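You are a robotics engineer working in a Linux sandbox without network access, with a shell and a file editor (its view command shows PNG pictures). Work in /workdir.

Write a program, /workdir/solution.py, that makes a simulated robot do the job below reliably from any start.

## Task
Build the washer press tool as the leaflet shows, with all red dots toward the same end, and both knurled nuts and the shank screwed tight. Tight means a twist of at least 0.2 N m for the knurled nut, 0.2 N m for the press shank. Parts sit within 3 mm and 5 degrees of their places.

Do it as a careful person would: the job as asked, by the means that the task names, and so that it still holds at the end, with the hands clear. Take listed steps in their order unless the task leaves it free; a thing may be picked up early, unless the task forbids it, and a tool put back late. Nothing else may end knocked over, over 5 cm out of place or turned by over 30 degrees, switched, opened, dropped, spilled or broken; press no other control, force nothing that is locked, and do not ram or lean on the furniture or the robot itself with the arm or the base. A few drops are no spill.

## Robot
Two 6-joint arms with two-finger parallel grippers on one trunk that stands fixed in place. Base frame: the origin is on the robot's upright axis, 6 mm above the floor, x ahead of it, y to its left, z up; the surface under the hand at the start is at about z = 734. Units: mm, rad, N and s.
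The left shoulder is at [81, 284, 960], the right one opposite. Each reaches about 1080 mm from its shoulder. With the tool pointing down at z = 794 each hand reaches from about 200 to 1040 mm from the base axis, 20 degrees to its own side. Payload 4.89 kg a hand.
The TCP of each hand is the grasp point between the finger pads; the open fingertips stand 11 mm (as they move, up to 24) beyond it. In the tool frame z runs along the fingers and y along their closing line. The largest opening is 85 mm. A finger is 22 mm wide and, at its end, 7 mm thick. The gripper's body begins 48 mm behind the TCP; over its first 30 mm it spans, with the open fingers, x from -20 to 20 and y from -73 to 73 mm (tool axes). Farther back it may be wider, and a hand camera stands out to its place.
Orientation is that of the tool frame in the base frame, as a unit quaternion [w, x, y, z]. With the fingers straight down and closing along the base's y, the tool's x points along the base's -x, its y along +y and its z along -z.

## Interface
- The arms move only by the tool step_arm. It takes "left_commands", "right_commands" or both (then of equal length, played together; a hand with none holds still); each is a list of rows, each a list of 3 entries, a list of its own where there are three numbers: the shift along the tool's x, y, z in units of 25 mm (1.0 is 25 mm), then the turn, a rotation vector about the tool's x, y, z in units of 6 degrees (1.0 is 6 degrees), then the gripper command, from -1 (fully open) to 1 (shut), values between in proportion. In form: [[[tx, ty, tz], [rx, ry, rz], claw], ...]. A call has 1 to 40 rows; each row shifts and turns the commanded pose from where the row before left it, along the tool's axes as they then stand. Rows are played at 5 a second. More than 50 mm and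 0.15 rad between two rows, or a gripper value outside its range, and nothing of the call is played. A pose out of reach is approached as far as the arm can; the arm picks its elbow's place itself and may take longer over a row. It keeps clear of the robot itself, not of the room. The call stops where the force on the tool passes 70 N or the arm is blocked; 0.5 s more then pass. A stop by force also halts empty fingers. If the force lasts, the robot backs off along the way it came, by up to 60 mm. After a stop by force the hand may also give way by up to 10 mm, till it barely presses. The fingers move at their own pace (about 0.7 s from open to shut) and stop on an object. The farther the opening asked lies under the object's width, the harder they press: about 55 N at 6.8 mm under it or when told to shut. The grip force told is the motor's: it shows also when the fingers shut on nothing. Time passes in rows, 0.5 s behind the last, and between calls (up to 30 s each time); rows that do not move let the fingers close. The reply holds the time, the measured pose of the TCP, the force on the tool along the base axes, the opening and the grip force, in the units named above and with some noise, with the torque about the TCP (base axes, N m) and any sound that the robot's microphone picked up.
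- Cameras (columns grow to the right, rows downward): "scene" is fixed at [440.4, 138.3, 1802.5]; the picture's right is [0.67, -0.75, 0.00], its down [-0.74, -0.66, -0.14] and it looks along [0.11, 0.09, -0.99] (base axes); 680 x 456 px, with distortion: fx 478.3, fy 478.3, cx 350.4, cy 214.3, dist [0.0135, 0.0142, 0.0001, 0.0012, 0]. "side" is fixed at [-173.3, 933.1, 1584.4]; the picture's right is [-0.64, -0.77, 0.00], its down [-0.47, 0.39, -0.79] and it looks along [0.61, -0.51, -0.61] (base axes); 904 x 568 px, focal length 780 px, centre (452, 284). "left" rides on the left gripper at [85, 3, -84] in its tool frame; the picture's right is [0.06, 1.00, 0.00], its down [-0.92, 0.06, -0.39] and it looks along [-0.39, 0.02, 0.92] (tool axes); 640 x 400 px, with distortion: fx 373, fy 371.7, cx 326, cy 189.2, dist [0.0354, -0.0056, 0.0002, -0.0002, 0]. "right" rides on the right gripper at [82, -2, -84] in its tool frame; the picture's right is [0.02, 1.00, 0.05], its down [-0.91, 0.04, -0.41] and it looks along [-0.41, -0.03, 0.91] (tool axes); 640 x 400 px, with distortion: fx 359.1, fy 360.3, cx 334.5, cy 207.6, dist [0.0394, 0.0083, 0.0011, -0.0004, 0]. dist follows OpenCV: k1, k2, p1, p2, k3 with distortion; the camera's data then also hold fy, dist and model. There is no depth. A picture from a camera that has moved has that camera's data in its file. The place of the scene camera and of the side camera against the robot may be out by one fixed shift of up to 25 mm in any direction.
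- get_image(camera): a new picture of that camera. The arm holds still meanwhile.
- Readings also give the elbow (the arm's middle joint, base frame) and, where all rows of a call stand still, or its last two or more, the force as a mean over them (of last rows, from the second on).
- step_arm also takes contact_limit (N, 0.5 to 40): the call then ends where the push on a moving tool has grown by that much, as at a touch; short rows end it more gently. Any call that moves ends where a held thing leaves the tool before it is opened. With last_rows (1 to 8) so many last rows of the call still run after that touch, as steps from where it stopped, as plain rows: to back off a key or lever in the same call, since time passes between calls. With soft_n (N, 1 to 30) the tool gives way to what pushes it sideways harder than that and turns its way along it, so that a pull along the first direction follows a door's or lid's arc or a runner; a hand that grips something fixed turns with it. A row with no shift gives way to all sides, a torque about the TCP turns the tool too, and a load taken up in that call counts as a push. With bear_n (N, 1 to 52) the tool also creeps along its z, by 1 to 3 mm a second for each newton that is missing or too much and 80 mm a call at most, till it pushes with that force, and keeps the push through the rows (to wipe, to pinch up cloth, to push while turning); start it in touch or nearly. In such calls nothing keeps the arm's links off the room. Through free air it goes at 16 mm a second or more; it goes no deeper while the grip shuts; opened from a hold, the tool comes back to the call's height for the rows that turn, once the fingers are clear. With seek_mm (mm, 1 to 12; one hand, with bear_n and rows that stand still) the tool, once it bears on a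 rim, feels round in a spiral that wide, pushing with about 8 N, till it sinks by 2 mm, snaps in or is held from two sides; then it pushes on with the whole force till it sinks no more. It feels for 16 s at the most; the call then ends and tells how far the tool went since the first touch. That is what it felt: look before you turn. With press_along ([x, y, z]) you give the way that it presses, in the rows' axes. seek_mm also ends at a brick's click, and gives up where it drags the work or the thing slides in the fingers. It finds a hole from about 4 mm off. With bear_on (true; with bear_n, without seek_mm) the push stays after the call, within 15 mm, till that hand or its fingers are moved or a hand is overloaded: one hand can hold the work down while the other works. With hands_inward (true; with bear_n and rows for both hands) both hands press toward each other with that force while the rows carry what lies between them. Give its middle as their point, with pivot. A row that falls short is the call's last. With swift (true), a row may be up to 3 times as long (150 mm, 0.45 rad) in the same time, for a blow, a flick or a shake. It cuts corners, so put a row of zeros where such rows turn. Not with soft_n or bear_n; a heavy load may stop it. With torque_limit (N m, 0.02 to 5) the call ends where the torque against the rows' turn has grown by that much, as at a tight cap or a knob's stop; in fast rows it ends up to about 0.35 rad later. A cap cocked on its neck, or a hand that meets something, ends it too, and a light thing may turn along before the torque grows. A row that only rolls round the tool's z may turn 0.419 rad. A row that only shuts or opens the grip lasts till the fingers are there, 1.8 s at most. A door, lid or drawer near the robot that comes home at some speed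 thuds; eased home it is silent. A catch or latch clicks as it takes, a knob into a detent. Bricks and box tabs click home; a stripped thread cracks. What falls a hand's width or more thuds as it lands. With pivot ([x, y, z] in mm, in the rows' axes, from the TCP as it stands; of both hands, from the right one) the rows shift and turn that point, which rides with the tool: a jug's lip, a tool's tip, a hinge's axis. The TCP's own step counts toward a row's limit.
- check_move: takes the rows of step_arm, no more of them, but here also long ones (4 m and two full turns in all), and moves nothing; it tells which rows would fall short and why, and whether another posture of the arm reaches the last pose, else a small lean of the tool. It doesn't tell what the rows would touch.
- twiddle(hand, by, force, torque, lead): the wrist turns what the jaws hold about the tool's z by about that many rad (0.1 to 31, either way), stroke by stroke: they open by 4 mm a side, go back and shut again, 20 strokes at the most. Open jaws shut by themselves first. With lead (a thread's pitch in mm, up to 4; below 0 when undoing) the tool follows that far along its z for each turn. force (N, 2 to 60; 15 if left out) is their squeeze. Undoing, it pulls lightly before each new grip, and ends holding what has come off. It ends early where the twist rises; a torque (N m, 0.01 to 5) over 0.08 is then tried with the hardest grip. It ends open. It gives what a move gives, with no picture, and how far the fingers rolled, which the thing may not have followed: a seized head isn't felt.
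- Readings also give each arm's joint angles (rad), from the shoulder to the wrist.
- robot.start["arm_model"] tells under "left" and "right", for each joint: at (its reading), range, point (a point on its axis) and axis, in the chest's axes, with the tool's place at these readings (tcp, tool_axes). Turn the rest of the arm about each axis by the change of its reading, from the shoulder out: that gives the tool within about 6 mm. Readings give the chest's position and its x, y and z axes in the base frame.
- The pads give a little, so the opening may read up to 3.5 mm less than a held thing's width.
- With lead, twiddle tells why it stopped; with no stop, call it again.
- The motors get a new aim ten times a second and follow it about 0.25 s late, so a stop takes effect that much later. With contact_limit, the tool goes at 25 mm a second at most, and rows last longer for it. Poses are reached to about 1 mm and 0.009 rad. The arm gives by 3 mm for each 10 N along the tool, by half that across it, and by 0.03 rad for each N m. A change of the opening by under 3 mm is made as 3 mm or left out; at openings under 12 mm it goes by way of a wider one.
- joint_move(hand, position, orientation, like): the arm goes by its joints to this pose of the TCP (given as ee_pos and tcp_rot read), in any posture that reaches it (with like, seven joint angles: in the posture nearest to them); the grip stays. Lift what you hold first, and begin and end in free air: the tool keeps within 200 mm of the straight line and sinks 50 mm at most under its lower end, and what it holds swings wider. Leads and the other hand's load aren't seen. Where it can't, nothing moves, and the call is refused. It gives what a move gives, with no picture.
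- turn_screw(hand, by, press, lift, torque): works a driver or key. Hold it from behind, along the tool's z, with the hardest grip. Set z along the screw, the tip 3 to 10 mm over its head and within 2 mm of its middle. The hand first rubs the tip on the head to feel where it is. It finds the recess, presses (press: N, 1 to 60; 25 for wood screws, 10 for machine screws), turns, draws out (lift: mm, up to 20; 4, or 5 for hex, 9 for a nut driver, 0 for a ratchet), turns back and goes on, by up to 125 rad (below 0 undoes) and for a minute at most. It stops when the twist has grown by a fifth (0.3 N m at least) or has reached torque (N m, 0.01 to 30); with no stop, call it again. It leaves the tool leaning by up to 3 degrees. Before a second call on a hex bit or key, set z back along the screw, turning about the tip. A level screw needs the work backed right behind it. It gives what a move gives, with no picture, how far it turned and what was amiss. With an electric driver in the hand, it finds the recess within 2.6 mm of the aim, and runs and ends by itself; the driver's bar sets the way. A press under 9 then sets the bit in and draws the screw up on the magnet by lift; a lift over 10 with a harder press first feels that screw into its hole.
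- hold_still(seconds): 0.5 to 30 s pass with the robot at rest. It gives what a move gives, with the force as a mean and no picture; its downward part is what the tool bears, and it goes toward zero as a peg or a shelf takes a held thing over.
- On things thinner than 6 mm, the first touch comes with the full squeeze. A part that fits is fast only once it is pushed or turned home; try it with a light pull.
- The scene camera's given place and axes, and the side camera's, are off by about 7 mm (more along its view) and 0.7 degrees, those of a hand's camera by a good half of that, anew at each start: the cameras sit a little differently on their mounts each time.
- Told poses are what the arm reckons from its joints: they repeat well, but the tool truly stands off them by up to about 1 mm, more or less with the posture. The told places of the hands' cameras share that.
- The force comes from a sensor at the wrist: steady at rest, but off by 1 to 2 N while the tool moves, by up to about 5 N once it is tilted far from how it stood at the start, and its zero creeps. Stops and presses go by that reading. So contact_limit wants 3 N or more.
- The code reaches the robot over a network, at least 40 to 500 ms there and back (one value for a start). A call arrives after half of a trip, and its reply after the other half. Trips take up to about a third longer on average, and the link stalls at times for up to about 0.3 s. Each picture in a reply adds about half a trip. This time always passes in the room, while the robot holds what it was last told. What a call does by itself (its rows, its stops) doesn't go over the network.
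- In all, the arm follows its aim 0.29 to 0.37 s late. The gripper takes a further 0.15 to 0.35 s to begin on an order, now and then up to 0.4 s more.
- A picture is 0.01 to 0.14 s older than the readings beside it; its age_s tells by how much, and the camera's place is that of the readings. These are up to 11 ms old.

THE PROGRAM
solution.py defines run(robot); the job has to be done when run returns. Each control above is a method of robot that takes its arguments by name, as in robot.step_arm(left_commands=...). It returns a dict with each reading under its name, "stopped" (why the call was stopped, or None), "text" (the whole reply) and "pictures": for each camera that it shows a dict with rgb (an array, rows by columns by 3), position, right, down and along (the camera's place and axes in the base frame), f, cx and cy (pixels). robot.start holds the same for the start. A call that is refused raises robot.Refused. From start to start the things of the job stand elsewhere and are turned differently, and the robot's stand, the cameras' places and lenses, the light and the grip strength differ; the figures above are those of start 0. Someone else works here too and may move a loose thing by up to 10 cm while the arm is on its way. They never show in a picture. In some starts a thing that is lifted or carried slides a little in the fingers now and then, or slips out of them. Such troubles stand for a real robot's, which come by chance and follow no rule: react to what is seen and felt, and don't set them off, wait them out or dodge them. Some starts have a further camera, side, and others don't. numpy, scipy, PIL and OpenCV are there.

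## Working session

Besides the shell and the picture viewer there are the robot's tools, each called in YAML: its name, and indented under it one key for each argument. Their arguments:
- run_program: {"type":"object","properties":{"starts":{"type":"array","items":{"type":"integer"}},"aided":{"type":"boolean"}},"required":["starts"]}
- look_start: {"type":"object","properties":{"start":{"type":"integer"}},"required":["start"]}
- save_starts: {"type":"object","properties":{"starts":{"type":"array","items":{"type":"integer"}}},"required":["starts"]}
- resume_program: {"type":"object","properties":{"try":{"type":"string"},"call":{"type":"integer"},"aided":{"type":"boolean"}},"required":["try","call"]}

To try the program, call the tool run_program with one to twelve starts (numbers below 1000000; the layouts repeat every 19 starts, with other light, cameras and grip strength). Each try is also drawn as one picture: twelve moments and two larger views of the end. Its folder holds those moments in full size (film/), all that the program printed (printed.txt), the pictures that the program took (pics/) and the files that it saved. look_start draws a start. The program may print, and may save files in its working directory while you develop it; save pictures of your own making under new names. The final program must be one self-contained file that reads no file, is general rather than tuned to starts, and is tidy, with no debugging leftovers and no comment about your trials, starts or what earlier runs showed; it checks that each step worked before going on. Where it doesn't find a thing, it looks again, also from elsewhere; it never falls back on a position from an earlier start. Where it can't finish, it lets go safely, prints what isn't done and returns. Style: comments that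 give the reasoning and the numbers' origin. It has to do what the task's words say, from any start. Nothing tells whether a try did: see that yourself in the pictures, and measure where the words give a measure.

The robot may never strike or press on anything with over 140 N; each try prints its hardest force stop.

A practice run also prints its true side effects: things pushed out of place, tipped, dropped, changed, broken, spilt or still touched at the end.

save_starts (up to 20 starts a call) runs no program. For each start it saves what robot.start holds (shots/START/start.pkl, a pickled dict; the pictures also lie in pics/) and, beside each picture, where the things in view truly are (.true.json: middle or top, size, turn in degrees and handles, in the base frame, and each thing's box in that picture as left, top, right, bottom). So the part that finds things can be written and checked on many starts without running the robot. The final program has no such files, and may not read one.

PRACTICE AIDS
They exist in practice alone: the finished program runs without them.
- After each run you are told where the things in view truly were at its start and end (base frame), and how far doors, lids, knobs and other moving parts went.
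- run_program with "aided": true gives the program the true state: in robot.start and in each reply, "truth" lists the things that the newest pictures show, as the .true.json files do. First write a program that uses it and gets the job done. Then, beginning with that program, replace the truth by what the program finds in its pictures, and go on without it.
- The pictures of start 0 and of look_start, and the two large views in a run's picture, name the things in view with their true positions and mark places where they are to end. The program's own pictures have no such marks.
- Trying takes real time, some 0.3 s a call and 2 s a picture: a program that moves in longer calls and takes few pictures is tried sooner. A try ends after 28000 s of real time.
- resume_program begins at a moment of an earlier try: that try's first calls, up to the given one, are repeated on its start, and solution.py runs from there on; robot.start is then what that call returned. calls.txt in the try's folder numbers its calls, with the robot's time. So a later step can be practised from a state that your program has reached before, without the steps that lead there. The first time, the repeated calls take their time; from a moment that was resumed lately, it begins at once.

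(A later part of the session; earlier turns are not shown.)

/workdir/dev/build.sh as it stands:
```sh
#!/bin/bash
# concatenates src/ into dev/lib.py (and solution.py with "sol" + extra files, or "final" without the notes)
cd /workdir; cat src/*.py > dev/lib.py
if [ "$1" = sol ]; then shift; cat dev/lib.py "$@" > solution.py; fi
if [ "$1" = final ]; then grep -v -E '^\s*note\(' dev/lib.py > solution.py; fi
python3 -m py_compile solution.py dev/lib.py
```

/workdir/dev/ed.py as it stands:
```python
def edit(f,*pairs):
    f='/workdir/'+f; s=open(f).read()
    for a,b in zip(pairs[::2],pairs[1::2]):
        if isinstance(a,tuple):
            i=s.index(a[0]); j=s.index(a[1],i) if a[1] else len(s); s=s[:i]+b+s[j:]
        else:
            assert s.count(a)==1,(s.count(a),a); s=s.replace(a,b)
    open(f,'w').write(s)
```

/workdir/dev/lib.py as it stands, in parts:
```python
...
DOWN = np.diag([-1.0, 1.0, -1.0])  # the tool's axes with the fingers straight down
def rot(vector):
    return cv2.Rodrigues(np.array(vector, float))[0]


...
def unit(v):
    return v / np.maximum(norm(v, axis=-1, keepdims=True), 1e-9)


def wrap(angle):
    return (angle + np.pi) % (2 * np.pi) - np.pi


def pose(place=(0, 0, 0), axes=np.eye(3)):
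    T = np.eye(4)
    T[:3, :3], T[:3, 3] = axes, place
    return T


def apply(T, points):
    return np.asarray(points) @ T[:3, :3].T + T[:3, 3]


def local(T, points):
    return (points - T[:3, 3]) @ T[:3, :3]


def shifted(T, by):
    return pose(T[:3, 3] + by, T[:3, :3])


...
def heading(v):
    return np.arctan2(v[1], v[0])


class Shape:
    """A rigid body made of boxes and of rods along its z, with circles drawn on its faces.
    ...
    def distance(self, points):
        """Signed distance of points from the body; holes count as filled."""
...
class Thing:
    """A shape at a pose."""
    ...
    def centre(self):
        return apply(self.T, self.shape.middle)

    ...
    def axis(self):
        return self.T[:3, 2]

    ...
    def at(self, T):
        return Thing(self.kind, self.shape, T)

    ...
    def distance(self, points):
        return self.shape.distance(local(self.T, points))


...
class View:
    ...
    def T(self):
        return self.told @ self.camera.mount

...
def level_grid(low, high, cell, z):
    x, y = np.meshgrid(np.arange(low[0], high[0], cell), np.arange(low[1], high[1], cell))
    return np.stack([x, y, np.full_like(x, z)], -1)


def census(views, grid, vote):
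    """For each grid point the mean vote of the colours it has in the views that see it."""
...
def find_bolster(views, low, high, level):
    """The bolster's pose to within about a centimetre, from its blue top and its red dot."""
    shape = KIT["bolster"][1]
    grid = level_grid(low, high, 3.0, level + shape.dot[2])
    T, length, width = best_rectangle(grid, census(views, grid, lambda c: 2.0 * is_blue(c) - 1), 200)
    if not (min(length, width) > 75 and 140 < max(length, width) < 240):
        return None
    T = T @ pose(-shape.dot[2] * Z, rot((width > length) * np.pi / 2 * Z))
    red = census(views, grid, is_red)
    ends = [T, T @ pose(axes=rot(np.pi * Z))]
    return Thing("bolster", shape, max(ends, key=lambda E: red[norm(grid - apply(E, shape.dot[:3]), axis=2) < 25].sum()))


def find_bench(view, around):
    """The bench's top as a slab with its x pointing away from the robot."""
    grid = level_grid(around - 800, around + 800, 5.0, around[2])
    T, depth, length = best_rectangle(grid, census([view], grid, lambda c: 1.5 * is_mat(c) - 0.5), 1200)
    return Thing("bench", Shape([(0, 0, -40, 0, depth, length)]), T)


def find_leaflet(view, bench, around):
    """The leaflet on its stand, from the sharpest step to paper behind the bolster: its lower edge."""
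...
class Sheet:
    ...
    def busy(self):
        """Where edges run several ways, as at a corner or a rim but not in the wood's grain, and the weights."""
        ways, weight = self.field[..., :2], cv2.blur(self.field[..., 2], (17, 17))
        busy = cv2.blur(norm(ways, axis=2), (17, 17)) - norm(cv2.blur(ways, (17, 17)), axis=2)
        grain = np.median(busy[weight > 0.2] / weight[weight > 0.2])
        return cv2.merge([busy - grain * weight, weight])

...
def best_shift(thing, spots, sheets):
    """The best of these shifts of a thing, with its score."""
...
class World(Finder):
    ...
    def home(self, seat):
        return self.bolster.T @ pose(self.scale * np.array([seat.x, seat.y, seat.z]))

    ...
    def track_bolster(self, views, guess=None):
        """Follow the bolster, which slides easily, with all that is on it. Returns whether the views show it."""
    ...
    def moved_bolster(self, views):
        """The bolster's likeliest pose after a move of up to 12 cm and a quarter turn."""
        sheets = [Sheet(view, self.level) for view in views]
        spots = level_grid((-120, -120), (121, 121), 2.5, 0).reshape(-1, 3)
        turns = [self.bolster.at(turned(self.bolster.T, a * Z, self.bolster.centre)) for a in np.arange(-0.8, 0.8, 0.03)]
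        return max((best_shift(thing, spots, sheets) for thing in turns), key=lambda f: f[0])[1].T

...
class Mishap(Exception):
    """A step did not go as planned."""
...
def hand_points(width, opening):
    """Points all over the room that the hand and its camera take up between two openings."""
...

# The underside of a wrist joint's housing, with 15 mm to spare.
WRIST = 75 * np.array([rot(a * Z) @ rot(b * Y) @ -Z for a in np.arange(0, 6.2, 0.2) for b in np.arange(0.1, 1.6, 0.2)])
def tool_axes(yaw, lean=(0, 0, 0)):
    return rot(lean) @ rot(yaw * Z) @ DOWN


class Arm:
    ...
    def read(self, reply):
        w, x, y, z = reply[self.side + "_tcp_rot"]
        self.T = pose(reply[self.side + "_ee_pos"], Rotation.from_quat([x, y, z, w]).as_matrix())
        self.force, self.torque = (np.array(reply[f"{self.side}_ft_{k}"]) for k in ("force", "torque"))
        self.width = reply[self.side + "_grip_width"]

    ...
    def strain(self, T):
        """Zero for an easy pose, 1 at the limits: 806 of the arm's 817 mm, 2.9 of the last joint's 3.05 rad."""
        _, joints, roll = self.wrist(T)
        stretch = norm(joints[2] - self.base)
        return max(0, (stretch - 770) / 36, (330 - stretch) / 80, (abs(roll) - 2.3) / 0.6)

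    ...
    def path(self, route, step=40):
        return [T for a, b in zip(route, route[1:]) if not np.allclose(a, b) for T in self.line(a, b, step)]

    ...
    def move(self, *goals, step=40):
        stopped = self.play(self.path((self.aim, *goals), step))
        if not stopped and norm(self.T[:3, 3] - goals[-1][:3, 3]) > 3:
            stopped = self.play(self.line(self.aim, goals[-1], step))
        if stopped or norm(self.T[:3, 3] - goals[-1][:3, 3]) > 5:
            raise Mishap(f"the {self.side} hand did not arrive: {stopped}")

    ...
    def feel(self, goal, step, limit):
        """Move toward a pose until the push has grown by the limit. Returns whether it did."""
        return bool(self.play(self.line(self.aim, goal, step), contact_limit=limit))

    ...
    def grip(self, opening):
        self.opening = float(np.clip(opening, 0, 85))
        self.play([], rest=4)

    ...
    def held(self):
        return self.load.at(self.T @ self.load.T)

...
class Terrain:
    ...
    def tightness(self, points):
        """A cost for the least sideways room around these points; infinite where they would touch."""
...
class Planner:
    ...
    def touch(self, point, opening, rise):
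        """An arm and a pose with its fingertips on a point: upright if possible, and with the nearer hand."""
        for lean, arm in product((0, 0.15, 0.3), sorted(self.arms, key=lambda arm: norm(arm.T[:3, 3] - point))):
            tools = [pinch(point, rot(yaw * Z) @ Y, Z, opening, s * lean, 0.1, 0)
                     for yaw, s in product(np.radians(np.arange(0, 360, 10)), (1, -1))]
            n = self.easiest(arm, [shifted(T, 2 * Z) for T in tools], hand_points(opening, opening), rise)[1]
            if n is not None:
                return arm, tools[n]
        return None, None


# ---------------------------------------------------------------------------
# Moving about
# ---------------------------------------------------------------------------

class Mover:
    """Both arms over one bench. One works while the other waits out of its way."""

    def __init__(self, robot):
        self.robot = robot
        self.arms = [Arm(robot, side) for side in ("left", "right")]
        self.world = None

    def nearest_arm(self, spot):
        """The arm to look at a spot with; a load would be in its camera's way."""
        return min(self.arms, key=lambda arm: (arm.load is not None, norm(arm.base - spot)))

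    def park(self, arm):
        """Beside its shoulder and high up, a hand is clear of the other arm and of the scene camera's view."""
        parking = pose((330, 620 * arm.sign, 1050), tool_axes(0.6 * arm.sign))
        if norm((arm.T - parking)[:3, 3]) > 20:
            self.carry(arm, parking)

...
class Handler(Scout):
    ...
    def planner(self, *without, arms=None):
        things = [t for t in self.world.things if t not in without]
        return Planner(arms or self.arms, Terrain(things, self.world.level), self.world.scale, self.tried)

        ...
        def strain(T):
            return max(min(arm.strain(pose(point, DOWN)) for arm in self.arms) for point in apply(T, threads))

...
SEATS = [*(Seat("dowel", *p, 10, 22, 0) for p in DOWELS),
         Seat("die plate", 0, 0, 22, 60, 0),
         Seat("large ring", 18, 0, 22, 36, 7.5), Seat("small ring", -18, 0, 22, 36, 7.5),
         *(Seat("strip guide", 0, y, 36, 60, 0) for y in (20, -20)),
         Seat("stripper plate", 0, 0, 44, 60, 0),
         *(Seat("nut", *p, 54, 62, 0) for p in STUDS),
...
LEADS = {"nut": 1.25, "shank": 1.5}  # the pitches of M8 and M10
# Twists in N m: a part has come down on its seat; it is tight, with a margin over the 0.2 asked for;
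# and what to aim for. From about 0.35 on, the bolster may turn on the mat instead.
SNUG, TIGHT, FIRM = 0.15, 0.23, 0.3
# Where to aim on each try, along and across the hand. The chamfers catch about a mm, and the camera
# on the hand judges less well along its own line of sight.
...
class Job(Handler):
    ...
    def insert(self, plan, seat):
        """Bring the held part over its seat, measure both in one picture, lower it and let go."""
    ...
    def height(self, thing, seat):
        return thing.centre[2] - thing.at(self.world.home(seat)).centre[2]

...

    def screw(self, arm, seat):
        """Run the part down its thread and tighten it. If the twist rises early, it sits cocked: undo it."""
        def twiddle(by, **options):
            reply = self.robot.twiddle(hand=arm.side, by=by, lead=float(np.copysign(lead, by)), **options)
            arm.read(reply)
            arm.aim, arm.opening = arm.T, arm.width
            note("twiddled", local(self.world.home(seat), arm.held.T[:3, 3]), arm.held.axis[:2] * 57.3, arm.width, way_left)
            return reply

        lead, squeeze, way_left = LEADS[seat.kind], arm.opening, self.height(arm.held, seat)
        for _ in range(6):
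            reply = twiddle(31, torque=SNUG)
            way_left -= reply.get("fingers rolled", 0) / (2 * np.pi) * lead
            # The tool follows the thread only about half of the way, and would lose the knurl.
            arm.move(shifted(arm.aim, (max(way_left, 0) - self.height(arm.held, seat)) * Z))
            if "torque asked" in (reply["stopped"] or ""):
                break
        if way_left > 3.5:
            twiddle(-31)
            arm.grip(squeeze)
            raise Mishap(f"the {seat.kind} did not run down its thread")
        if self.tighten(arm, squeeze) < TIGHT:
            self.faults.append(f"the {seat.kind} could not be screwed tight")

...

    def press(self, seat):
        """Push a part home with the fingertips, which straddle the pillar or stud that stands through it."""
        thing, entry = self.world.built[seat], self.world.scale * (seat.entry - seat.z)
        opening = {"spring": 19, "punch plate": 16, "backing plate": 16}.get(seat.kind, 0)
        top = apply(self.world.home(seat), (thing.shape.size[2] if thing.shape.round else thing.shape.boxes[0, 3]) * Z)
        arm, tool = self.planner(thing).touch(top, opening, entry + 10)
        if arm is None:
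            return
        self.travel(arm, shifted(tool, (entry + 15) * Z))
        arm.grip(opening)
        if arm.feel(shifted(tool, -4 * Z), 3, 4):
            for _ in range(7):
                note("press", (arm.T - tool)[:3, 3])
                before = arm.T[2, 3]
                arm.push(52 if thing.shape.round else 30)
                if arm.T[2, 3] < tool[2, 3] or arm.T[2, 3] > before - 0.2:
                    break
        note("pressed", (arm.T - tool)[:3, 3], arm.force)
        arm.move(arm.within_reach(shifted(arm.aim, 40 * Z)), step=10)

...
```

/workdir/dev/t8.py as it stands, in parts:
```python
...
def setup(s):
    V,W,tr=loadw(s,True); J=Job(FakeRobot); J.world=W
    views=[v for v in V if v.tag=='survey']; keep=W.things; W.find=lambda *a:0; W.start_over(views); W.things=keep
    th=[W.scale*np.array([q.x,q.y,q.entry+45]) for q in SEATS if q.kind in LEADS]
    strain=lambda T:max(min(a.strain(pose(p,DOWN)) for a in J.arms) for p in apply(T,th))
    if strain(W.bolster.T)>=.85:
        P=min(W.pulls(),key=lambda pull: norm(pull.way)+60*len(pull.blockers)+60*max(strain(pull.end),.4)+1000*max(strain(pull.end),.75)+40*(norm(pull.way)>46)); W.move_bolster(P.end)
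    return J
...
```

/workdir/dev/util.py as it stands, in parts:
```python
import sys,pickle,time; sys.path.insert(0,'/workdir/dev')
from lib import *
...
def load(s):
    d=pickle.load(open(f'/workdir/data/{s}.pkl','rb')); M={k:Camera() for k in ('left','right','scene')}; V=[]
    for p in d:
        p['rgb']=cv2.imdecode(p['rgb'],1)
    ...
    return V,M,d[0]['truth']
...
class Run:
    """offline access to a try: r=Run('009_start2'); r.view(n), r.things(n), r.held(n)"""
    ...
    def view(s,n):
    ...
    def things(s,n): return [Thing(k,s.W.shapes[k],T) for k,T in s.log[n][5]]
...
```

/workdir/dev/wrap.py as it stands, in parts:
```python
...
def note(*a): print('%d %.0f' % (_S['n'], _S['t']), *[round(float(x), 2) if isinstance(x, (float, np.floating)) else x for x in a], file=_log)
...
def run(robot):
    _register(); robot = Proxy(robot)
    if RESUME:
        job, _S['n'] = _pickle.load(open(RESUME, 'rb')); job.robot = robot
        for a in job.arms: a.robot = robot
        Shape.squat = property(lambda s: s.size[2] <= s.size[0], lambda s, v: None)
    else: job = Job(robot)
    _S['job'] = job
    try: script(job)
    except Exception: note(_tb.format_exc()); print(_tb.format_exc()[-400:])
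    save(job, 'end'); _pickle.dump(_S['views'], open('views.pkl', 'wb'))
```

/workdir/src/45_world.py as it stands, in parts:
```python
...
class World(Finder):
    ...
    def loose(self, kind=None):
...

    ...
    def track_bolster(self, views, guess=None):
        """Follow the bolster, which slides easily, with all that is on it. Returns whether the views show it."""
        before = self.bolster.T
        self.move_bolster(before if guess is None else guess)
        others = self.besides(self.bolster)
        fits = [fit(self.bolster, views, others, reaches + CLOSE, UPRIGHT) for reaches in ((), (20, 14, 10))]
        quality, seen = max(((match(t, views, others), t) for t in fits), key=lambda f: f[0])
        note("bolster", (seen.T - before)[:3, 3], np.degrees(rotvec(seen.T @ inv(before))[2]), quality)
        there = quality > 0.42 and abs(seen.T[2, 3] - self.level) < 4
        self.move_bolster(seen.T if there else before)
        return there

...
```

```bash
cd /workdir; sed -n 85,125p dev/util.py; cat src/10_math.py | sed -n 1,200p
```

```text
    if found: W.things+=[Thing(a,W.shapes[a],b) for a,b in pickle.load(open(f'/workdir/data/found{s}.pkl','rb'))]
    return V,W,tr
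class FakeRobot: start=pickle.load(open('/workdir/shots/0/start.pkl','rb'))
Shape.squat=property(lambda s:s.size[2]<=s.size[0],lambda s,v:None)
class Run:
    """offline access to a try: r=Run('009_start2'); r.view(n), r.things(n), r.held(n)"""
    def __init__(s,name,state='end'):
        s.d=glob.glob(f'/workdir/runs/{name}')[0]; s.job=pickle.load(open(f'{s.d}/state_{state}.pkl','rb'))[0]; s.W=s.job.world
        s.log={v[0]:v for v in pickle.load(open(s.d+'/views.pkl','rb'))}; s.off=0
        have=sorted(glob.glob(s.d+'/pics/*t.png'),key=lambda f:int(os.path.basename(f).split('_')[0])); s.file=dict(zip(sorted(s.log)[::-1],have[::-1]))
    def view(s,n):
        _,side,T,w,*_=s.log[n]; f=s.file[n][:-4]; p=json.load(open(f+'.json')); p['rgb']=cv2.imread(f+'.png')[...,::-1]
        return View(p,s.job.arms[side=='right'].camera,[Thing('hand',hand_shape(round(w)),T)])
    def things(s,n): return [Thing(k,s.W.shapes[k],T) for k,T in s.log[n][5]]
    def held(s,n): h=s.log[n][4]; return h and Thing(h[0],s.W.shapes[h[0]],h[1])
    def show(s,ns,sc=1,cols=3,dots=True):
        ims=[]
        for n in ns:
            n=min(s.log,key=lambda m:abs(m-n)); im=overlay(s.view(n),([s.held(n)] if s.held(n) else [])+s.things(n),sc,dots=dots)[::-1,::-1].copy(); cv2.putText(im,str(n),(5,20),0,.6,(0,0,255),2); ims.append(im)
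        sheet(ims,min(cols,len(ims)))
    def zoom(s,ns,point,half=45,sc=4,cols=4,dots=False):
        ims=[]
        for n in ns:
            n=min(s.log,key=lambda m:abs(m-n)); v=s.view(n); u=v.project(np.array([point],float))[0][:2]
            im=cv2.getRectSubPix(np.ascontiguousarray(v.rgb[...,::-1]) if hasattr(v,'rgb') else cv2.imread(s.file[n]),(2*half,2*half),tuple(map(float,u)))
            im=cv2.resize(im,None,fx=sc,fy=sc,interpolation=cv2.INTER_CUBIC)[::-1,::-1].copy(); cv2.putText(im,str(n),(5,20),0,.6,(0,0,255),2); ims.append(im)
        sheet(ims,min(cols,len(ims)))
    def survey(s):
        n=int([l for l in open(s.d+'/log.txt') if 'saved s' in l][0].split()[0])
        return [s.view(k) for k in [k for k in sorted(s.log) if k<=n][-24:]]
import re
from collections import namedtuple
from contextlib import suppress
from functools import cached_property, lru_cache, partial
from itertools import product

import cv2
import numpy as np
from numpy.linalg import inv, norm
from scipy.spatial.transform import Rotation

# ---------------------------------------------------------------------------
# Geometry. Poses are 4 x 4 matrices in the base frame; units are mm, rad and N.
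# ---------------------------------------------------------------------------

X, Y, Z = np.eye(3)
DOWN = np.diag([-1.0, 1.0, -1.0])  # the tool's axes with the fingers straight down


def rot(vector):
    return cv2.Rodrigues(np.array(vector, float))[0]


def rotvec(matrix):
    return Rotation.from_matrix(matrix[:3, :3]).as_rotvec()


def unit(v):
    return v / np.maximum(norm(v, axis=-1, keepdims=True), 1e-9)


def wrap(angle):
    return (angle + np.pi) % (2 * np.pi) - np.pi


def pose(place=(0, 0, 0), axes=np.eye(3)):
    T = np.eye(4)
    T[:3, :3], T[:3, 3] = axes, place
    return T


def apply(T, points):
    return np.asarray(points) @ T[:3, :3].T + T[:3, 3]


def local(T, points):
    return (points - T[:3, 3]) @ T[:3, :3]


def shifted(T, by):
    return pose(T[:3, 3] + by, T[:3, :3])


def turned(T, vector, about):
    R = rot(vector)
    return pose(about - R @ about, R) @ T


def swing(a, b):
    """The shortest turn that takes direction a to direction b, as a rotation vector."""
    axis = np.cross(a, b)
    return unit(axis) * np.arctan2(norm(axis), a @ b)


def heading(v):
    return np.arctan2(v[1], v[0])


class Shape:
    """A rigid body made of boxes and of rods along its z, with circles drawn on its faces.

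    boxes: (x, y, bottom, top, length, width); rods: (x, y, bottom, top, diameter);
    circles (rims of holes): (x, y, z, diameter); dot: the red dot, given as a circle.
    """

    def __init__(self, boxes=(), rods=(), circles=(), dot=None):
        self.boxes = np.array(boxes, float).reshape(-1, 6)
        self.rods = np.array(rods, float).reshape(-1, 5)
        self.circles = np.array(circles, float).reshape(-1, 4)
        self.dot = None if dot is None else np.array(dot, float)
        b = np.vstack([self.boxes, self.rods[:, [0, 1, 2, 3, 4, 4]]])
        self.mids = np.c_[b[:, :2], (b[:, 2] + b[:, 3]) / 2]
        self.halves = np.c_[b[:, 4:], b[:, 3] - b[:, 2]] / 2
        low, high = (self.mids - self.halves).min(0), (self.mids + self.halves).max(0)
        self.middle, self.size = (low + high) / 2, high - low
        self.radius = norm(self.size) / 2
        self.spacing = np.clip(self.radius / 14, 1.5, 6)
        self.round = len(self.boxes) == 0
        self.squat = self.size[2] <= self.size[0]
        self.reversible = len(b) == 1 and dot is None  # the same either way up
        self.flip = pose(self.size[2] * Z, rot(np.pi * X))

    def scaled(self, k):
        return Shape(self.boxes * k, self.rods * k, self.circles * k,
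                     None if self.dot is None else self.dot * k)

    @cached_property
    def edges(self):
        """Points on all edges and their directions, at a spacing that suits the body's size."""
        points, ways = [], []
        for mid, half in zip(self.mids, self.halves[:len(self.boxes)]):
            for k, a, b in product(range(3), (-1, 1), (-1, 1)):
                n = max(1, int(2 * half[k] / self.spacing))
                line = np.c_[(np.arange(n) + 0.5) * 2 / n - 1, np.full(n, a), np.full(n, b)]
                points.append(mid + np.roll(line, k, axis=1) * half)
                ways.append(np.tile(np.eye(3)[k], (n, 1)))
        ends = self.rods - (0, 0, 0, 0, 0.7)  # a chamfered end shows at the middle of its chamfer
        circles = [*self.circles, *ends[:, [0, 1, 2, 4]], *ends[:, [0, 1, 3, 4]]]
        for x, y, z, d in circles + ([] if self.dot is None else [self.dot]):
            a = np.linspace(0, 2 * np.pi, 4 * int(np.clip(d / 2.5, 4, 8)), endpoint=False)
            points.append([x, y, z] + d / 2 * np.c_[np.cos(a), np.sin(a), 0 * a])
            ways.append(np.c_[-np.sin(a), np.cos(a), 0 * a])
        return np.vstack(points), np.vstack(ways)

    def contour(self, eye):
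        """The edges and the rods' flanks that are in sight from the eye."""
        points, ways = map(lambda a: [a], self.edges)
        for x, y, bottom, top, d in self.rods:
            to_eye = eye[:2] - (x, y)
            spread = np.arccos(min(1, d / 2 / max(norm(to_eye), 1e-6)))
            n = int(np.clip((top - bottom) / 2.5, 2, 20))
            z = bottom + (np.arange(n) + 0.5) * (top - bottom) / n
            for a in heading(to_eye) + np.array([-spread, spread]):
                points.append([x + d / 2 * np.cos(a), y + d / 2 * np.sin(a), 0] + np.outer(z, Z))
                ways.append(np.tile(Z, (n, 1)))
        points, ways = np.vstack(points), np.vstack(ways)
        seen = ~self.hides(eye, points, -0.4)
        return points[seen], ways[seen]

    def hides(self, eye, points, grow):
        """Which points the body, grown by some mm, hides from the eye."""
        return self.entry(eye, points, grow) < 1

    def entry(self, eye, points, grow):
        """At what share of the way from the eye to each point the ray enters the body, if at all."""
        way = points - eye + 1e-9
        start = (eye - self.mids)[:, None]
        half = np.maximum(self.halves + grow, 0.01)[:, None]
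        a, b = (-half - start) / way, (half - start) / way
        enter, leave = np.minimum(a, b).max(2), np.maximum(a, b).min(2)
        n = len(self.boxes)
        if len(self.rods):
            square = (way[:, :2] ** 2).sum(1)
            nearest = -(start[n:, :, :2] * way[:, :2]).sum(2) / square
            chord = nearest ** 2 - ((start[n:, :, :2] ** 2).sum(2) - half[n:, :, 0] ** 2) / square
            chord = np.sqrt(np.maximum(chord, 0))
            enter[n:], leave[n:] = np.maximum(enter[n:], nearest - chord), np.minimum(leave[n:], nearest + chord)
        return np.where((enter < leave) & (enter > 0), enter, np.inf).min(0)

    def distance(self, points):
        """Signed distance of points from the body; holes count as filled."""
        best = np.full(points.shape[:-1], np.inf)
        for k, (mid, half) in enumerate(zip(self.mids, self.halves)):
            x, y, z = (np.abs(points[..., i] - mid[i]) for i in range(3))
            if k < len(self.boxes):
                out = (x - half[0], y - half[1], z - half[2])
            else:
                out = (np.sqrt(x * x + y * y) - half[0], z - half[2])
            outside = np.sqrt(sum(np.maximum(o, 0) ** 2 for o in out))
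            best = np.minimum(best, outside + np.minimum(np.maximum.reduce(out), 0))
        return best


class Thing:
    """A shape at a pose."""

    def __init__(self, kind, shape, T):
        self.kind, self.shape, self.T = kind, shape, T

    @property
    def centre(self):
        return apply(self.T, self.shape.middle)

    @property
    def axis(self):
        return self.T[:3, 2]

    @property
    def outline(self):
        return apply(self.T, self.shape.edges[0])

    def at(self, T):
        return Thing(self.kind, self.shape, T)

    def contour(self, eye):
        points, ways = self.shape.contour(local(self.T, eye))
        return apply(self.T, points), ways @ self.T[:3, :3].T

    def distance(self, points):
        return self.shape.distance(local(self.T, points))


def around(thing):
    """Directions across a thing's z, every 10 degrees."""
    return [rot(a * thing.axis) @ thing.T[:3, 0] for a in np.radians(np.arange(0, 360, 10))]
```

```bash
cd /workdir; cp -r src /tmp/src_ctx5; cat > dev/e.py <<'EOF'
import sys; sys.path.insert(0,'/workdir/dev')
from ed import edit
edit('src/10_math.py','import re\n','','from contextlib import suppress','from contextlib import contextmanager, suppress')
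edit('src/50_arm.py','''# The underside of a wrist''','''# The room that a hand sweeps as it rolls: with its fingers, with their links and with its camera.
SWEPT = Shape([], [(0, 0, -10, 25, 70), (0, 0, -55, -10, 150), (0, 0, -320, -55, 230)])
# The underside of a wrist''')
edit('src/60_plan.py','''        return None, None
''','''        return None, None

    def brace(self, arm, spots, busy):
        """A route that brings shut fingertips 8 mm above one of the spots, past a hand that turns nearby.

        The hand leans toward its own side and comes in along its own axis. The first spots are preferred.
        """
        points, swept, wrist = hand_points(0, 0), Thing("hand", SWEPT, busy.T), busy.wrist(busy.T)[1]

        def clear(T):
            if arm.strain(T) > 0.85 or norm(arm.wrist(T)[1][:, None] - wrist, axis=2).min() < 190:
                return False
            body = arm.body(T, points[::3])
            return swept.distance(body).min() > 20 and self.terrain.tightness(body) < 1

        for spot, lean, turn, roll in product(spots, (0.6, 0.8, 1), (0.6, 0.3, 0.9, 0, 1.2), (0, 0.8, -0.8, 1.6, -1.6)):
            away = rot(-arm.sign * turn * Z) @ unit((arm.base - spot) * (1, 1, 0))
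            axes = tool_axes(heading(-away) + roll, lean * np.cross(Z, away))
            tool = pose(spot + 8 * Z - axes @ points[(points @ axes[2]).argmin()], axes)
            route = [arm.aim, tool @ pose(-200 * Z), tool]
            if clear(tool) and all(map(clear, arm.path(route, 25))):
                return route
        return None
''')
edit('src/80_job.py',
('# Twists in N m','# Where to aim'),'TWIST = 0.4  # in N m, twice what counts as tight\n',
('    def screw(self','    def press(self'),'''    @contextmanager
    def bolster_held(self, busy):
        """Hold the bolster down by its rim with the other hand; else it may turn on the mat before a thread is tight."""
        world, arm = self.world, next(arm for arm in self.arms if arm is not busy)
        rim = [apply(world.bolster.T, world.scale * np.array([x, y, 22])) for x in (-86, -60, 60, 86) for y in (-46, 46)]
        route = self.planner().brace(arm, sorted(rim, key=lambda spot: -norm(spot - busy.T[:3, 3])), busy)
        if route:
            arm.opening, along = 0, route[-1][:3, 2]
            with suppress(Mishap):
                arm.move(route[1])
                arm.move(route[2], step=20)
                # The arm yields twice as much along the tool as across it; this way, the push is straight down.
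                arm.feel(shifted(route[2], -20 * unit(Z + along[2] * along)), 1.5, 15)
        note("brace", route and local(world.bolster.T, apply(arm.T, 24 * Z)), arm.force, busy.force)
        try:
            yield
        finally:
            note("unbrace", arm.force)
            if route:
                with suppress(Mishap):
                    arm.move(shifted(arm.aim, 10 * Z), route[1], route[0])

    def screw(self, arm, seat):
        """Run the part down its thread and tighten it. If the twist rises early, it sits cocked: undo it."""
        def twiddle(by, **options):
            reply = self.robot.twiddle(hand=arm.side, by=by, lead=float(np.copysign(lead, by)), **options)
            for each in self.arms:
                each.read(reply)
            arm.aim, arm.opening = arm.T, arm.width
            note("twiddled", local(self.world.home(seat), arm.held.T[:3, 3]), arm.held.axis[:2] * 57.3, arm.width, way_left)
            return reply.get("fingers rolled", 0), "torque asked" in (reply["stopped"] or "")

        lead, squeeze, way_left = LEADS[seat.kind], arm.opening, self.height(arm.held, seat)
        with self.bolster_held(arm):
            for _ in range(7):
                rolled, tight = twiddle(31, torque=TWIST)
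                if tight and rolled < 1:  # a fresh grip gets it no farther, so it was no passing snag
                    break
                way_left -= rolled / (2 * np.pi) * lead
                # The tool follows the thread only about half of the way, and would lose the knurl.
                arm.move(shifted(arm.aim, (max(way_left, 0) - self.height(arm.held, seat)) * Z))
            if way_left > 3.5:
                twiddle(-31)
                arm.grip(squeeze)
                raise Mishap(f"the {seat.kind} did not run down its thread")
        if not tight:
            self.faults.append(f"the {seat.kind} could not be screwed tight")

''')
edit('src/35_bench.py',
('    T = T @ pose(-shape.dot[2]','def find_bench'),'''    T = T @ pose(-shape.dot[2] * Z, rot((width > length) * np.pi / 2 * Z))
    return right_way_round(Thing("bolster", shape, T), views)


def right_way_round(bolster, views):
    """The bolster as it is or turned end for end, whichever has more red where its dot should be."""
    def redness(T):
        dot = apply(T, bolster.shape.dot[:3])
        return census(views, level_grid(dot - 22, dot + 22, 2.0, dot[2]), is_red).sum()

    return bolster.at(max(bolster.T, bolster.T @ pose(axes=rot(np.pi * Z)), key=redness))


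''')
edit('src/45_world.py','''a move of up to 12 cm and a quarter turn."""''','''a move of up to 12 cm and any turn."""''',
'np.arange(-0.8, 0.8, 0.03)','np.arange(-1.6, 1.6, 0.03)',
'''        return max((best_shift(thing, spots, sheets) for thing in turns), key=lambda f: f[0])[1].T''',
'''        return right_way_round(max((best_shift(t, spots, sheets) for t in turns), key=lambda f: f[0])[1], views).T''')
edit('dev/wrap.py',"        Shape.squat =","        job.world.__dict__.setdefault('ghosts', [])\n        Shape.squat =")
edit('dev/util.py',"s.W=s.job.world\n","s.W=s.job.world; s.W.__dict__.setdefault('ghosts',[])\n")
EOF
python3 dev/e.py; dev/build.sh; grep -n "re\.\(search\|match\|findall\)" src/*.py
cat > dev/t13.py <<'EOF'
import sys,time; sys.path.insert(0,'/workdir/dev')
from util import *
import lib; lib.note=lambda *a:print('   ',*a)
np.set_printoptions(precision=2,suppress=True,linewidth=200)
for name in ['018_start49','018_start50','015_start36']:
    r=Run(name); W=r.W
    ns=sorted(r.log)[-6:]; V=[r.view(n) for n in ns]; t=time.time()
    G=W.moved_bolster(V); print(name,ns,time.time()-t); print(W.track_bolster(V,G))
EOF
OMP_NUM_THREADS=1 timeout 500 python3 dev/t13.py
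```

```text
018_start49 [543, 545, 547, 549, 551, 553] 5.021353483200073
    bolster [  5.04 -50.    -0.1 ] -78.43231770373902 0.7034903487513453
True
018_start50 [555, 557, 559, 561, 563, 565] 5.233309268951416
    bolster [ 25.22 -47.09  -0.98] -98.11487643491616 0.7894548282561924
True
015_start36 [1189, 1191, 1194, 1197, 1200, 1211] 5.338201522827148
    bolster [ 118.45 -113.9     0.78] 89.84991332784067 0.428806215176907
True
```

```bash
cd /workdir; grep -n "bolster \[" runs/015_start36/log.txt | awk '{print $1,$2,$NF}' | tr '\n' ';' | cut -c1-1200; echo; for d in runs/018_* runs/015_*; do grep -m1 "bolster \[" $d/log.txt | awk '{printf "%s ",$NF}'; done; echo; cat runs/018_*/log.txt | grep "bolster \[" | awk '{print $NF}' | sort -n | awk '{a[NR]=$1} END{for(i=20;i<60;i+=2) printf "%s ",a[i]; print NR}'
```

```text
1:90 155 0.76;4:95 198 0.77;8:109 228 0.8;15:124 256 0.77;23:145 299 0.76;33:160 327 0.77;42:182 375 0.75;52:200 411 0.75;57:214 438 0.8;67:228 470 0.76;70:240 493 0.78;80:255 519 0.75;83:267 541 0.77;93:283 576 0.73;96:293 597 0.78;106:306 621 0.73;109:316 643 0.8;119:329 666 0.75;122:339 687 0.75;139:376 769 0.74;146:391 922 0.51;170:442 1035 0.78;179:463 1243 0.11;180:475 1264 0.76;190:494 1304 0.7;193:506 1328 0.7;205:526 1364 0.78;208:536 1385 0.71;218:551 1415 0.6;221:563 1443 0.56;231:576 1468 0.62;234:586 1493 0.7;255:637 1595 0.72;258:647 1617 0.69;268:662 1653 0.54;278:687 1712 0.59;286:701 1745 0.45;296:717 1784 0.44;307:733 1818 0.6;314:744 1841 0.6;321:756 1865 0.59;328:767 1888 0.6;335:776 1908 0.6;342:787 1931 0.6;349:798 1954 0.59;356:809 1977 0.59;365:836 2031 0.76;376:852 2066 0.63;388:879 2130 0.5;393:890 2156 0.6;398:901 2182 0.59;411:914 2204 0.65;421:923 2225 0.66;431:934 2248 0.66;438:945 2272 0.48;445:956 2295 0.66;452:967 2318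 0.66;459:978 2341 0.65;466:989 2364 0.65;481:1021 2434 0.66;489:1044 2488 0.6;495:1056 2516 0.59;501:1068 2545 0.59;515:1083 2575 0.71;525:1094 2598 0.65;535:1105 2621 0.66;542:1116 2643 0.67;552:1127 2667 0.71;562:1137 2688 0.65;572:

0.73 0.76 0.8 0.75 0.59 0.8 0.78 0.71 0.74 0.68 0.76 0.7 0.76 0.69 0.74 0.76 0.67 0.81 0.74 0.77 0.83 0.74 0.76 0.73 
0.09 0.09 0.12 0.21 0.21 0.21 0.29 0.3 0.3 0.3 0.3 0.3 0.31 0.31 0.32 0.59 0.59 0.61 0.61 0.61 468
```

```bash
cd /workdir; cat dev/t10.py | head -40; python3 - <<'EOF'
import pickle
s=pickle.load(open('/workdir/shots/0/start.pkl','rb'))
print(s['arm_model']['left'])
EOF
```

```text
# planner on dropped parts
from t8 import *
rng=np.random.default_rng(int(sys.argv[1]))
for s in map(int,sys.argv[2:]):
    J=setup(s); W=J.world
    for seat in SEATS:
        if not W.loose(seat.kind): continue
        t=W.loose(seat.kind)[0]; T0=t.T
        if len(W.loose(seat.kind))==1:
          for tip in [90,180]:
            if tip==180 and t.shape.reversible: continue
            for _ in range(200):
                u=rng.uniform(0,.9); p=T0[:3,3]*(1-u)+W.bolster.centre*u+rng.normal(0,20,3)
                t.T=pose(axes=rot(rng.uniform(0,6.3)*Z)@rot(np.radians(tip)*X)); t.T=shifted(t.T,p-t.centre)
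                base=W.level+BOARD*W.scale*any(b.distance(np.r_[p[:2],W.level+5])<0 for b in W.of_kind('board'))
                t.T=shifted(t.T,(base-t.outline[:,2].min())*Z)
                if not any(o.distance(t.outline+.5*Z).min()<0 or t.distance(o.outline-.5*Z).min()<0 for o in W.besides(t)): break
            t0=time.time(); c=t.centre; gap=min(o.distance(t.centre) for o in W.besides(t) if o.kind!='board' or base==W.level); out,ok=simulate(J,seat,[t]); W.built.pop(seat,0)
            print(s,'ok ' if ok else 'BAD',seat.kind,tip,c[:2].round(),'gap %.0f'%gap,'%.0fs'%(time.time()-t0),out.replace(seat.kind,''),flush=True)
        t.T=W.home(seat); W.built[seat]=t
{'at': [-0.15516, 0.15935, 0.0, 1.81881, 1.97746, 1.5694, -0.15621], 'range': [[-2.96706, 2.96706], [-1.65806, 1.95477], [0.0, 0.0], [0.03491, 2.86234], [-1.15192, 4.76475], [-2.96706, 2.96706], [-3.05433, 3.05433]], 'point': [[60.0, 420.0, 0.0], [81.3, 283.7, 0.0], [81.3, 283.7, 0.0], [127.7, 423.5, 419.6], [483.3, 479.1, 264.4], [502.9, 353.6, 264.4], [601.7, 368.9, 164.3]], 'axis': [[0.0, 0.0, -1.0], [-0.1545, 0.988, 0.0], [0.0, 0.0, 0.0], [-0.1545, 0.988, 0.0], [0.1545, -0.988, 0.0], [0.988, 0.1545, -0.0006], [0.0004, 0.0014, 1.0]], 'slides': [False, False, False, False, False, False, False], 'tcp': [601.6, 368.7, 22.3], 'tool_axes': [[-1.0, 0.001, 0.0004], [0.001, 1.0, -0.0014], [-0.0004, -0.0014, -1.0]]}
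```

```bash
cd /workdir; sed -i 's/there = quality > 0.42 and/there = quality > 0.45 and/' src/45_world.py; dev/build.sh; sed -n 1,25p dev/t8.py; cat > dev/t14.py <<'EOF'
# brace feasibility
from t8 import *
def links(arm,T):
    ang,j,_=arm.wrist(T); aside=np.array([-np.sin(ang),np.cos(ang),0]); fw=np.cross(aside,Z)
    w=j[2]-arm.base; r,z=w@fw,w[2]; d=np.hypot(r,z); a=np.arctan2(z,r)+np.arccos(np.clip((425**2+d*d-392**2)/(2*425*d),-1,1))
    e=arm.base+425*(np.cos(a)*fw+np.sin(a)*Z); o=-138*arm.sign*aside
    P=[arm.base+o,e+o,e,j[2],j[1],j[0]]
    return np.vstack([np.linspace(p,q,20) for p,q in zip(P,P[1:])])
for s in map(int,sys.argv[1:]):
    J=setup(s); W=J.world
    st=lambda T:max(min(a.strain(pose(p,DOWN)) for a in J.arms) for p in apply(T,[W.scale*np.array([q.x,q.y,q.entry+45]) for q in SEATS if q.kind in LEADS]))
    while st(W.bolster.T)>.85: W.bolster.T=shifted(W.bolster.T,-5*X)
    for seat in SEATS:
        t=(W.loose(seat.kind) or [None])[0]
        if t: W.things.remove(t)
        if seat.kind in LEADS:
            for busy,arm in (J.arms,J.arms[::-1]):
                busy.T=pose(apply(W.home(seat),(34 if seat.kind=='nut' else 48)*Z),tool_axes(busy.wrist(pose(W.bolster.centre,DOWN))[0]))
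                if busy.strain(busy.T)>.93: continue
                arm.aim=arm.T=pose((330, 620 * arm.sign, 1050), tool_axes(0.6 * arm.sign))
                rim = [apply(W.bolster.T, W.scale * np.array([x, y, 22])) for x in (-86, -60, 60, 86) for y in (-46, 46)]
                t0=time.time(); r=J.planner().brace(arm,sorted(rim,key=lambda p:-norm(p-busy.T[:3,3])),busy); t0=time.time()-t0
                if not r: print(s,seat.kind,busy.side,'NONE',W.bolster.centre.round(),'%.1fs'%t0); continue
                tip=apply(r[2],24*Z); L=links(busy,busy.T)
                gap=min(norm(links(arm,T)[:,None]-L,axis=2).min() for T in arm.path(r))
                print(s,seat.kind,busy.side,'lever %.0f lean %.0f links %.0f %.1fs'%(norm((tip-busy.T[:3,3])[:2]),np.degrees(np.arccos(-r[2][2,2])),gap,t0),end=' | ',flush=True)
        t=Thing(seat.kind,W.shapes[seat.kind],W.home(seat)); W.things.append(t); W.built[seat]=t
    print()
EOF
cd dev; (OMP_NUM_THREADS=1 timeout 500 python3 t14.py 0 1 2 3 4 5 6 7 8 9 > o1 2>&1 &  OMP_NUM_THREADS=1 timeout 500 python3 t14.py 10 11 12 13 14 15 16 17 18 > o2 2>&1; wait); cat o1 o2
```

```text
from util import *
D=lambda p:f'{p.arm.side[0]}{p.cost:.1f}/{np.degrees(np.arccos(min(1,-p.tool[2,2]))):.0f}' if p else 'X'
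def settle(W,t):
    """crude physics after a slanted release"""
    if t.shape.round and .1<abs(t.axis[2])<.99:
        to=Z if t.axis[2]>.7 and t.shape.size[2]<=t.shape.size[0] else unit(t.axis*(1,1,0)); t.T=turned(t.T,swing(t.axis,to),t.centre)
    t.T=shifted(t.T,(W.level-t.outline[:,2].min())*Z)
def simulate(J,seat,things=None):
    W=J.world; out=''
    for _ in range(5):
        P=[(p.cost if p else 99,p,t) for t in things or W.loose(seat.kind) for p in [J.plan_seat(seat,J.planner(t),t)]]
        if not P: return out+f' {seat.kind}:none',False
        c,p,t=min(P,key=lambda x:x[0])
        if c>2.5: out+=f' {seat.kind}:'+D(p)
        if p: t.T=W.home(seat); W.built[seat]=t; return out,True
        for n,G in enumerate(W.rests_aside(t,J.arms)):
            p=J.planner(t).transfer(t,G,30)
            if p: t.T=p.goal; out+=f' aside{n}:{D(p)}>{np.degrees(np.arccos(min(1,t.axis[2]))):.0f}'; settle(W,t); break
        else: return out+' STUCK',False
    return out+' LOOP',False
def setup(s):
    V,W,tr=loadw(s,True); J=Job(FakeRobot); J.world=W
    views=[v for v in V if v.tag=='survey']; keep=W.things; W.find=lambda *a:0; W.start_over(views); W.things=keep
    th=[W.scale*np.array([q.x,q.y,q.entry+45]) for q in SEATS if q.kind in LEADS]
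    strain=lambda T:max(min(a.strain(pose(p,DOWN)) for a in J.arms) for p in apply(T,th))
0 nut left NONE [647. 178. 764.] 0.3s
0 nut right NONE [647. 178. 764.] 0.3s
0 nut left lever 131 lean 46 links 325 0.2s | 0 nut right NONE [647. 178. 764.] 0.3s
0 shank left lever 93 lean 46 links 331 0.2s | 0 shank right lever 92 lean 46 links 337 0.3s | 
1 nut left NONE [802.  -0. 775.] 0.2s
1 nut right lever 131 lean 46 links 331 0.2s | 1 nut left NONE [802.  -0. 775.] 0.3s
1 nut right NONE [802.  -0. 775.] 0.2s
1 shank left lever 91 lean 46 links 332 0.2s | 1 shank right lever 91 lean 46 links 328 0.2s | 
2 nut left NONE [737. -49. 772.] 0.3s
2 nut right lever 131 lean 46 links 331 0.2s | 2 nut left lever 131 lean 46 links 335 0.1s | 2 nut right NONE [737. -49. 772.] 0.2s
2 shank left lever 91 lean 46 links 334 0.2s | 2 shank right lever 91 lean 46 links 330 0.2s | 
3 nut left NONE [691.  71. 761.] 0.2s
3 nut right lever 123 lean 46 links 310 0.1s | 3 nut left lever 123 lean 46 links 328 0.1s | 3 nut right NONE [691.  71. 761.] 0.2s
3 shank left lever 86 lean 46 links 328 0.2s | 3 shank right lever 86 lean 46 links 329 0.1s | 
4 nut left NONE [740.  64. 762.] 0.3s
4 nut right lever 131 lean 46 links 328 0.2s | 4 nut left lever 131 lean 46 links 328 0.2s | 4 nut right NONE [740.  64. 762.] 0.3s
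4 shank left lever 92 lean 46 links 329 0.2s | 4 shank right lever 94 lean 46 links 330 0.2s | 
5 nut left NONE [754. -32. 772.] 0.2s
5 nut right lever 122 lean 46 links 323 0.2s | 5 nut left lever 122 lean 46 links 310 0.2s | 5 nut right NONE [754. -32. 772.] 0.2s
5 shank left lever 85 lean 46 links 313 0.2s | 5 shank right lever 100 lean 46 links 317 0.1s | 
6 nut left NONE [ 694. -106.  770.] 0.2s
6 nut right lever 131 lean 46 links 334 0.1s | 6 nut left lever 131 lean 46 links 334 0.1s | 6 nut right NONE [ 694. -106.  770.] 0.2s
6 shank left lever 92 lean 46 links 306 0.2s | 6 shank right lever 95 lean 46 links 326 0.2s | 
7 nut left NONE [774. 107. 775.] 0.2s
7 nut right NONE [774. 107. 775.] 0.3s
7 nut left lever 132 lean 46 links 329 0.1s | 7 shank left lever 92 lean 46 links 332 0.2s | 7 shank right lever 92 lean 46 links 336 0.2s | 
8 nut left NONE [850.  44. 777.] 0.2s
8 nut right lever 132 lean 46 links 314 0.1s | 8 nut left lever 131 lean 46 links 327 0.1s | 8 shank left lever 92 lean 46 links 330 0.2s | 
9 nut left NONE [ 733. -195.  776.] 0.2s
9 nut right NONE [ 733. -195.  776.] 0.2s
9 nut right NONE [ 733. -195.  776.] 0.2s
9 shank right lever 96 lean 46 links 318 0.2s | 
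10 nut left NONE [731. -60. 773.] 0.3s
10 nut right NONE [731. -60. 773.] 0.3s
10 nut left lever 119 lean 46 links 298 0.1s | 10 nut right NONE [731. -60. 773.] 0.2s
10 shank left lever 94 lean 46 links 325 0.2s | 10 shank right lever 83 lean 46 links 320 0.2s | 
11 nut left NONE [662. -76. 781.] 0.2s
11 nut right lever 132 lean 46 links 313 0.1s | 11 nut left lever 132 lean 46 links 333 0.1s | 11 nut right NONE [662. -76. 781.] 0.2s
11 shank left lever 93 lean 46 links 335 0.2s | 11 shank right lever 93 lean 46 links 337 0.2s | 
12 nut left NONE [711. 147. 765.] 0.2s
12 nut right NONE [711. 147. 765.] 0.3s
12 nut left NONE [711. 147. 765.] 0.2s
12 nut right NONE [711. 147. 765.] 0.2s
12 shank left lever 82 lean 46 links 323 0.2s | 12 shank right lever 84 lean 46 links 322 0.1s | 
13 nut left NONE [772.  30. 765.] 0.2s
13 nut right NONE [772.  30. 765.] 0.2s
13 nut left NONE [772.  30. 765.] 0.2s
13 nut right NONE [772.  30. 765.] 0.2s
13 shank left lever 82 lean 46 links 321 0.1s | 13 shank right lever 82 lean 46 links 322 0.2s | 
14 nut left NONE [755. 135. 762.] 0.3s
14 nut right lever 131 lean 46 links 319 0.2s | 14 nut left lever 136 lean 46 links 340 0.2s | 14 shank left lever 108 lean 46 links 317 0.2s | 14 shank right lever 108 lean 46 links 317 0.2s | 
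15 nut left NONE [716. -28. 764.] 0.2s
15 nut right lever 122 lean 46 links 318 0.2s | 15 nut left lever 122 lean 46 links 313 0.1s | 15 nut right NONE [716. -28. 764.] 0.2s
15 shank left lever 85 lean 46 links 327 0.1s | 15 shank right lever 85 lean 46 links 327 0.2s | 
16 nut left NONE [840.  33. 765.] 0.2s
16 nut right lever 130 lean 46 links 321 0.1s | 16 nut left lever 130 lean 46 links 329 0.1s | 16 shank left lever 107 lean 46 links 315 0.2s | 
17 nut right lever 131 lean 46 links 328 0.2s | 17 nut left lever 132 lean 46 links 323 0.2s | 17 nut right NONE [843. -54. 776.] 0.2s
17 shank right lever 92 lean 46 links 316 0.2s | 
18 nut left NONE [824.  23. 769.] 0.2s
18 nut right lever 131 lean 46 links 332 0.2s | 18 nut left lever 131 lean 46 links 331 0.1s | 18 shank left lever 91 lean 46 links 331 0.2s | 18 shank right lever 91 lean 46 links 325 0.2s | 
```

```bash
cd /workdir; cat > dev/e.py <<'EOF'
import sys; sys.path.insert(0,'/workdir/dev')
from ed import edit
edit('src/60_plan.py',
'''        for spot, lean, turn, roll in product(spots, (0.6, 0.8, 1), (0.6, 0.3, 0.9, 0, 1.2), (0, 0.8, -0.8, 1.6, -1.6)):''',
'''        tips, rolls = points[points[:, 2] > 20], sorted(np.arange(-2.5, 2.6, 0.5), key=abs)
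        for spot, lean, turn, roll in product(spots, (0.45, 0.6, 0.75, 0.9), (0.6, 0.2, 1, -0.2, 1.4), rolls):''',
'points[(points @ axes[2]).argmin()]','tips[(tips @ axes[2]).argmin()]')
EOF
python3 dev/e.py; dev/build.sh; cd dev; sed -i "s/print(s,seat.kind,busy.side,'lever %.0f lean %.0f links %.0f %.1fs'/print(s,seat.kind[0]+busy.side[0],'%.0f\/%.0f\/%.0f %.0fs'/" t14.py; (OMP_NUM_THREADS=1 timeout 500 python3 t14.py 0 1 2 3 4 5 6 7 8 9 > o1 2>&1 &  OMP_NUM_THREADS=1 timeout 500 python3 t14.py 10 11 12 13 14 15 16 17 18 > o2 2>&1; wait); cat o1 o2
```

```text
0 nut left NONE [647. 178. 764.] 0.5s
0 nr 138/43/278 0s | 0 nl 136/43/314 0s | 0 nut right NONE [647. 178. 764.] 0.4s
0 sl 96/43/320 0s | 0 sr 92/43/322 0s | 
1 nut left NONE [802.  -0. 775.] 0.4s
1 nr 140/43/310 0s | 1 nl 130/43/321 0s | 1 nut right NONE [802.  -0. 775.] 0.4s
1 sl 90/43/320 0s | 1 sr 91/43/317 0s | 
2 nut left NONE [737. -49. 772.] 0.4s
2 nr 140/43/311 0s | 2 nl 131/43/324 0s | 2 nut right NONE [737. -49. 772.] 0.4s
2 sl 91/43/323 0s | 2 sr 92/43/319 0s | 
3 nut left NONE [691.  71. 761.] 0.4s
3 nr 125/52/318 0s | 3 nl 125/43/317 0s | 3 nut right NONE [691.  71. 761.] 0.4s
3 sl 88/43/317 0s | 3 sr 85/43/316 0s | 
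4 nut left NONE [740.  64. 762.] 0.5s
4 nr 138/43/320 0s | 4 nl 133/43/317 0s | 4 nut right NONE [740.  64. 762.] 0.5s
4 sl 90/43/317 0s | 4 sr 98/43/320 0s | 
5 nut left NONE [754. -32. 772.] 0.4s
5 nr 125/43/304 0s | 5 nl 123/43/316 0s | 5 nut right NONE [754. -32. 772.] 0.4s
5 sl 85/43/288 0s | 5 sr 89/43/311 0s | 
6 nut left NONE [ 694. -106.  770.] 0.4s
6 nr 135/43/327 0s | 6 nl 130/43/323 0s | 6 nut right NONE [ 694. -106.  770.] 0.4s
6 sl 106/43/306 0s | 6 sr 96/43/315 0s | 
7 nut left NONE [774. 107. 775.] 0.4s
7 nr 131/43/294 0s | 7 nl 134/43/318 0s | 7 sl 94/43/321 0s | 7 sr 91/43/322 0s | 
8 nut left NONE [850.  44. 777.] 0.4s
8 nr 132/52/335 0s | 8 nl 134/43/314 0s | 8 sl 94/43/318 0s | 
9 nut left NONE [ 733. -195.  776.] 0.4s
9 nut right NONE [ 733. -195.  776.] 0.5s
9 nut right NONE [ 733. -195.  776.] 0.4s
9 sr 81/43/309 0s | 
10 nut left NONE [731. -60. 773.] 0.4s
10 nut right NONE [731. -60. 773.] 0.5s
10 nl 119/43/281 0s | 10 nut right NONE [731. -60. 773.] 0.4s
10 sl 94/43/311 0s | 10 sr 99/52/331 0s | 
11 nut left NONE [662. -76. 781.] 0.4s
11 nr 141/43/307 0s | 11 nl 136/43/323 0s | 11 nut right NONE [662. -76. 781.] 0.4s
11 sl 96/43/324 0s | 11 sr 92/43/324 0s | 
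12 nut left NONE [711. 147. 765.] 0.4s
12 nr 124/52/322 0s | 12 nl 119/52/319 0s | 12 nut right NONE [711. 147. 765.] 0.4s
12 sl 82/43/311 0s | 12 sr 84/52/347 0s | 
13 nut left NONE [772.  30. 765.] 0.4s
13 nut right NONE [772.  30. 765.] 0.5s
13 nl 119/52/342 0s | 13 nut right NONE [772.  30. 765.] 0.4s
13 sl 83/43/308 0s | 13 sr 82/43/310 0s | 
14 nut left NONE [755. 135. 762.] 0.4s
14 nr 139/43/313 0s | 14 nl 133/43/321 0s | 14 sl 97/43/315 0s | 14 sr 100/43/316 0s | 
15 nut left NONE [716. -28. 764.] 0.4s
15 nr 121/43/298 0s | 15 nl 123/43/317 0s | 15 nut right NONE [716. -28. 764.] 0.4s
15 sl 86/43/316 0s | 15 sr 86/43/314 0s | 
16 nut left NONE [840.  33. 765.] 0.4s
16 nr 139/43/311 0s | 16 nl 131/43/318 0s | 16 sl 110/52/245 0s | 
17 nr 138/43/320 0s | 17 nl 131/43/326 0s | 17 nut right NONE [843. -54. 776.] 0.4s
17 sr 92/43/305 0s | 
18 nut left NONE [824.  23. 769.] 0.4s
18 nr 140/43/313 0s | 18 nl 130/43/320 0s | 18 sl 111/52/267 0s | 18 sr 91/43/315 0s | 
```

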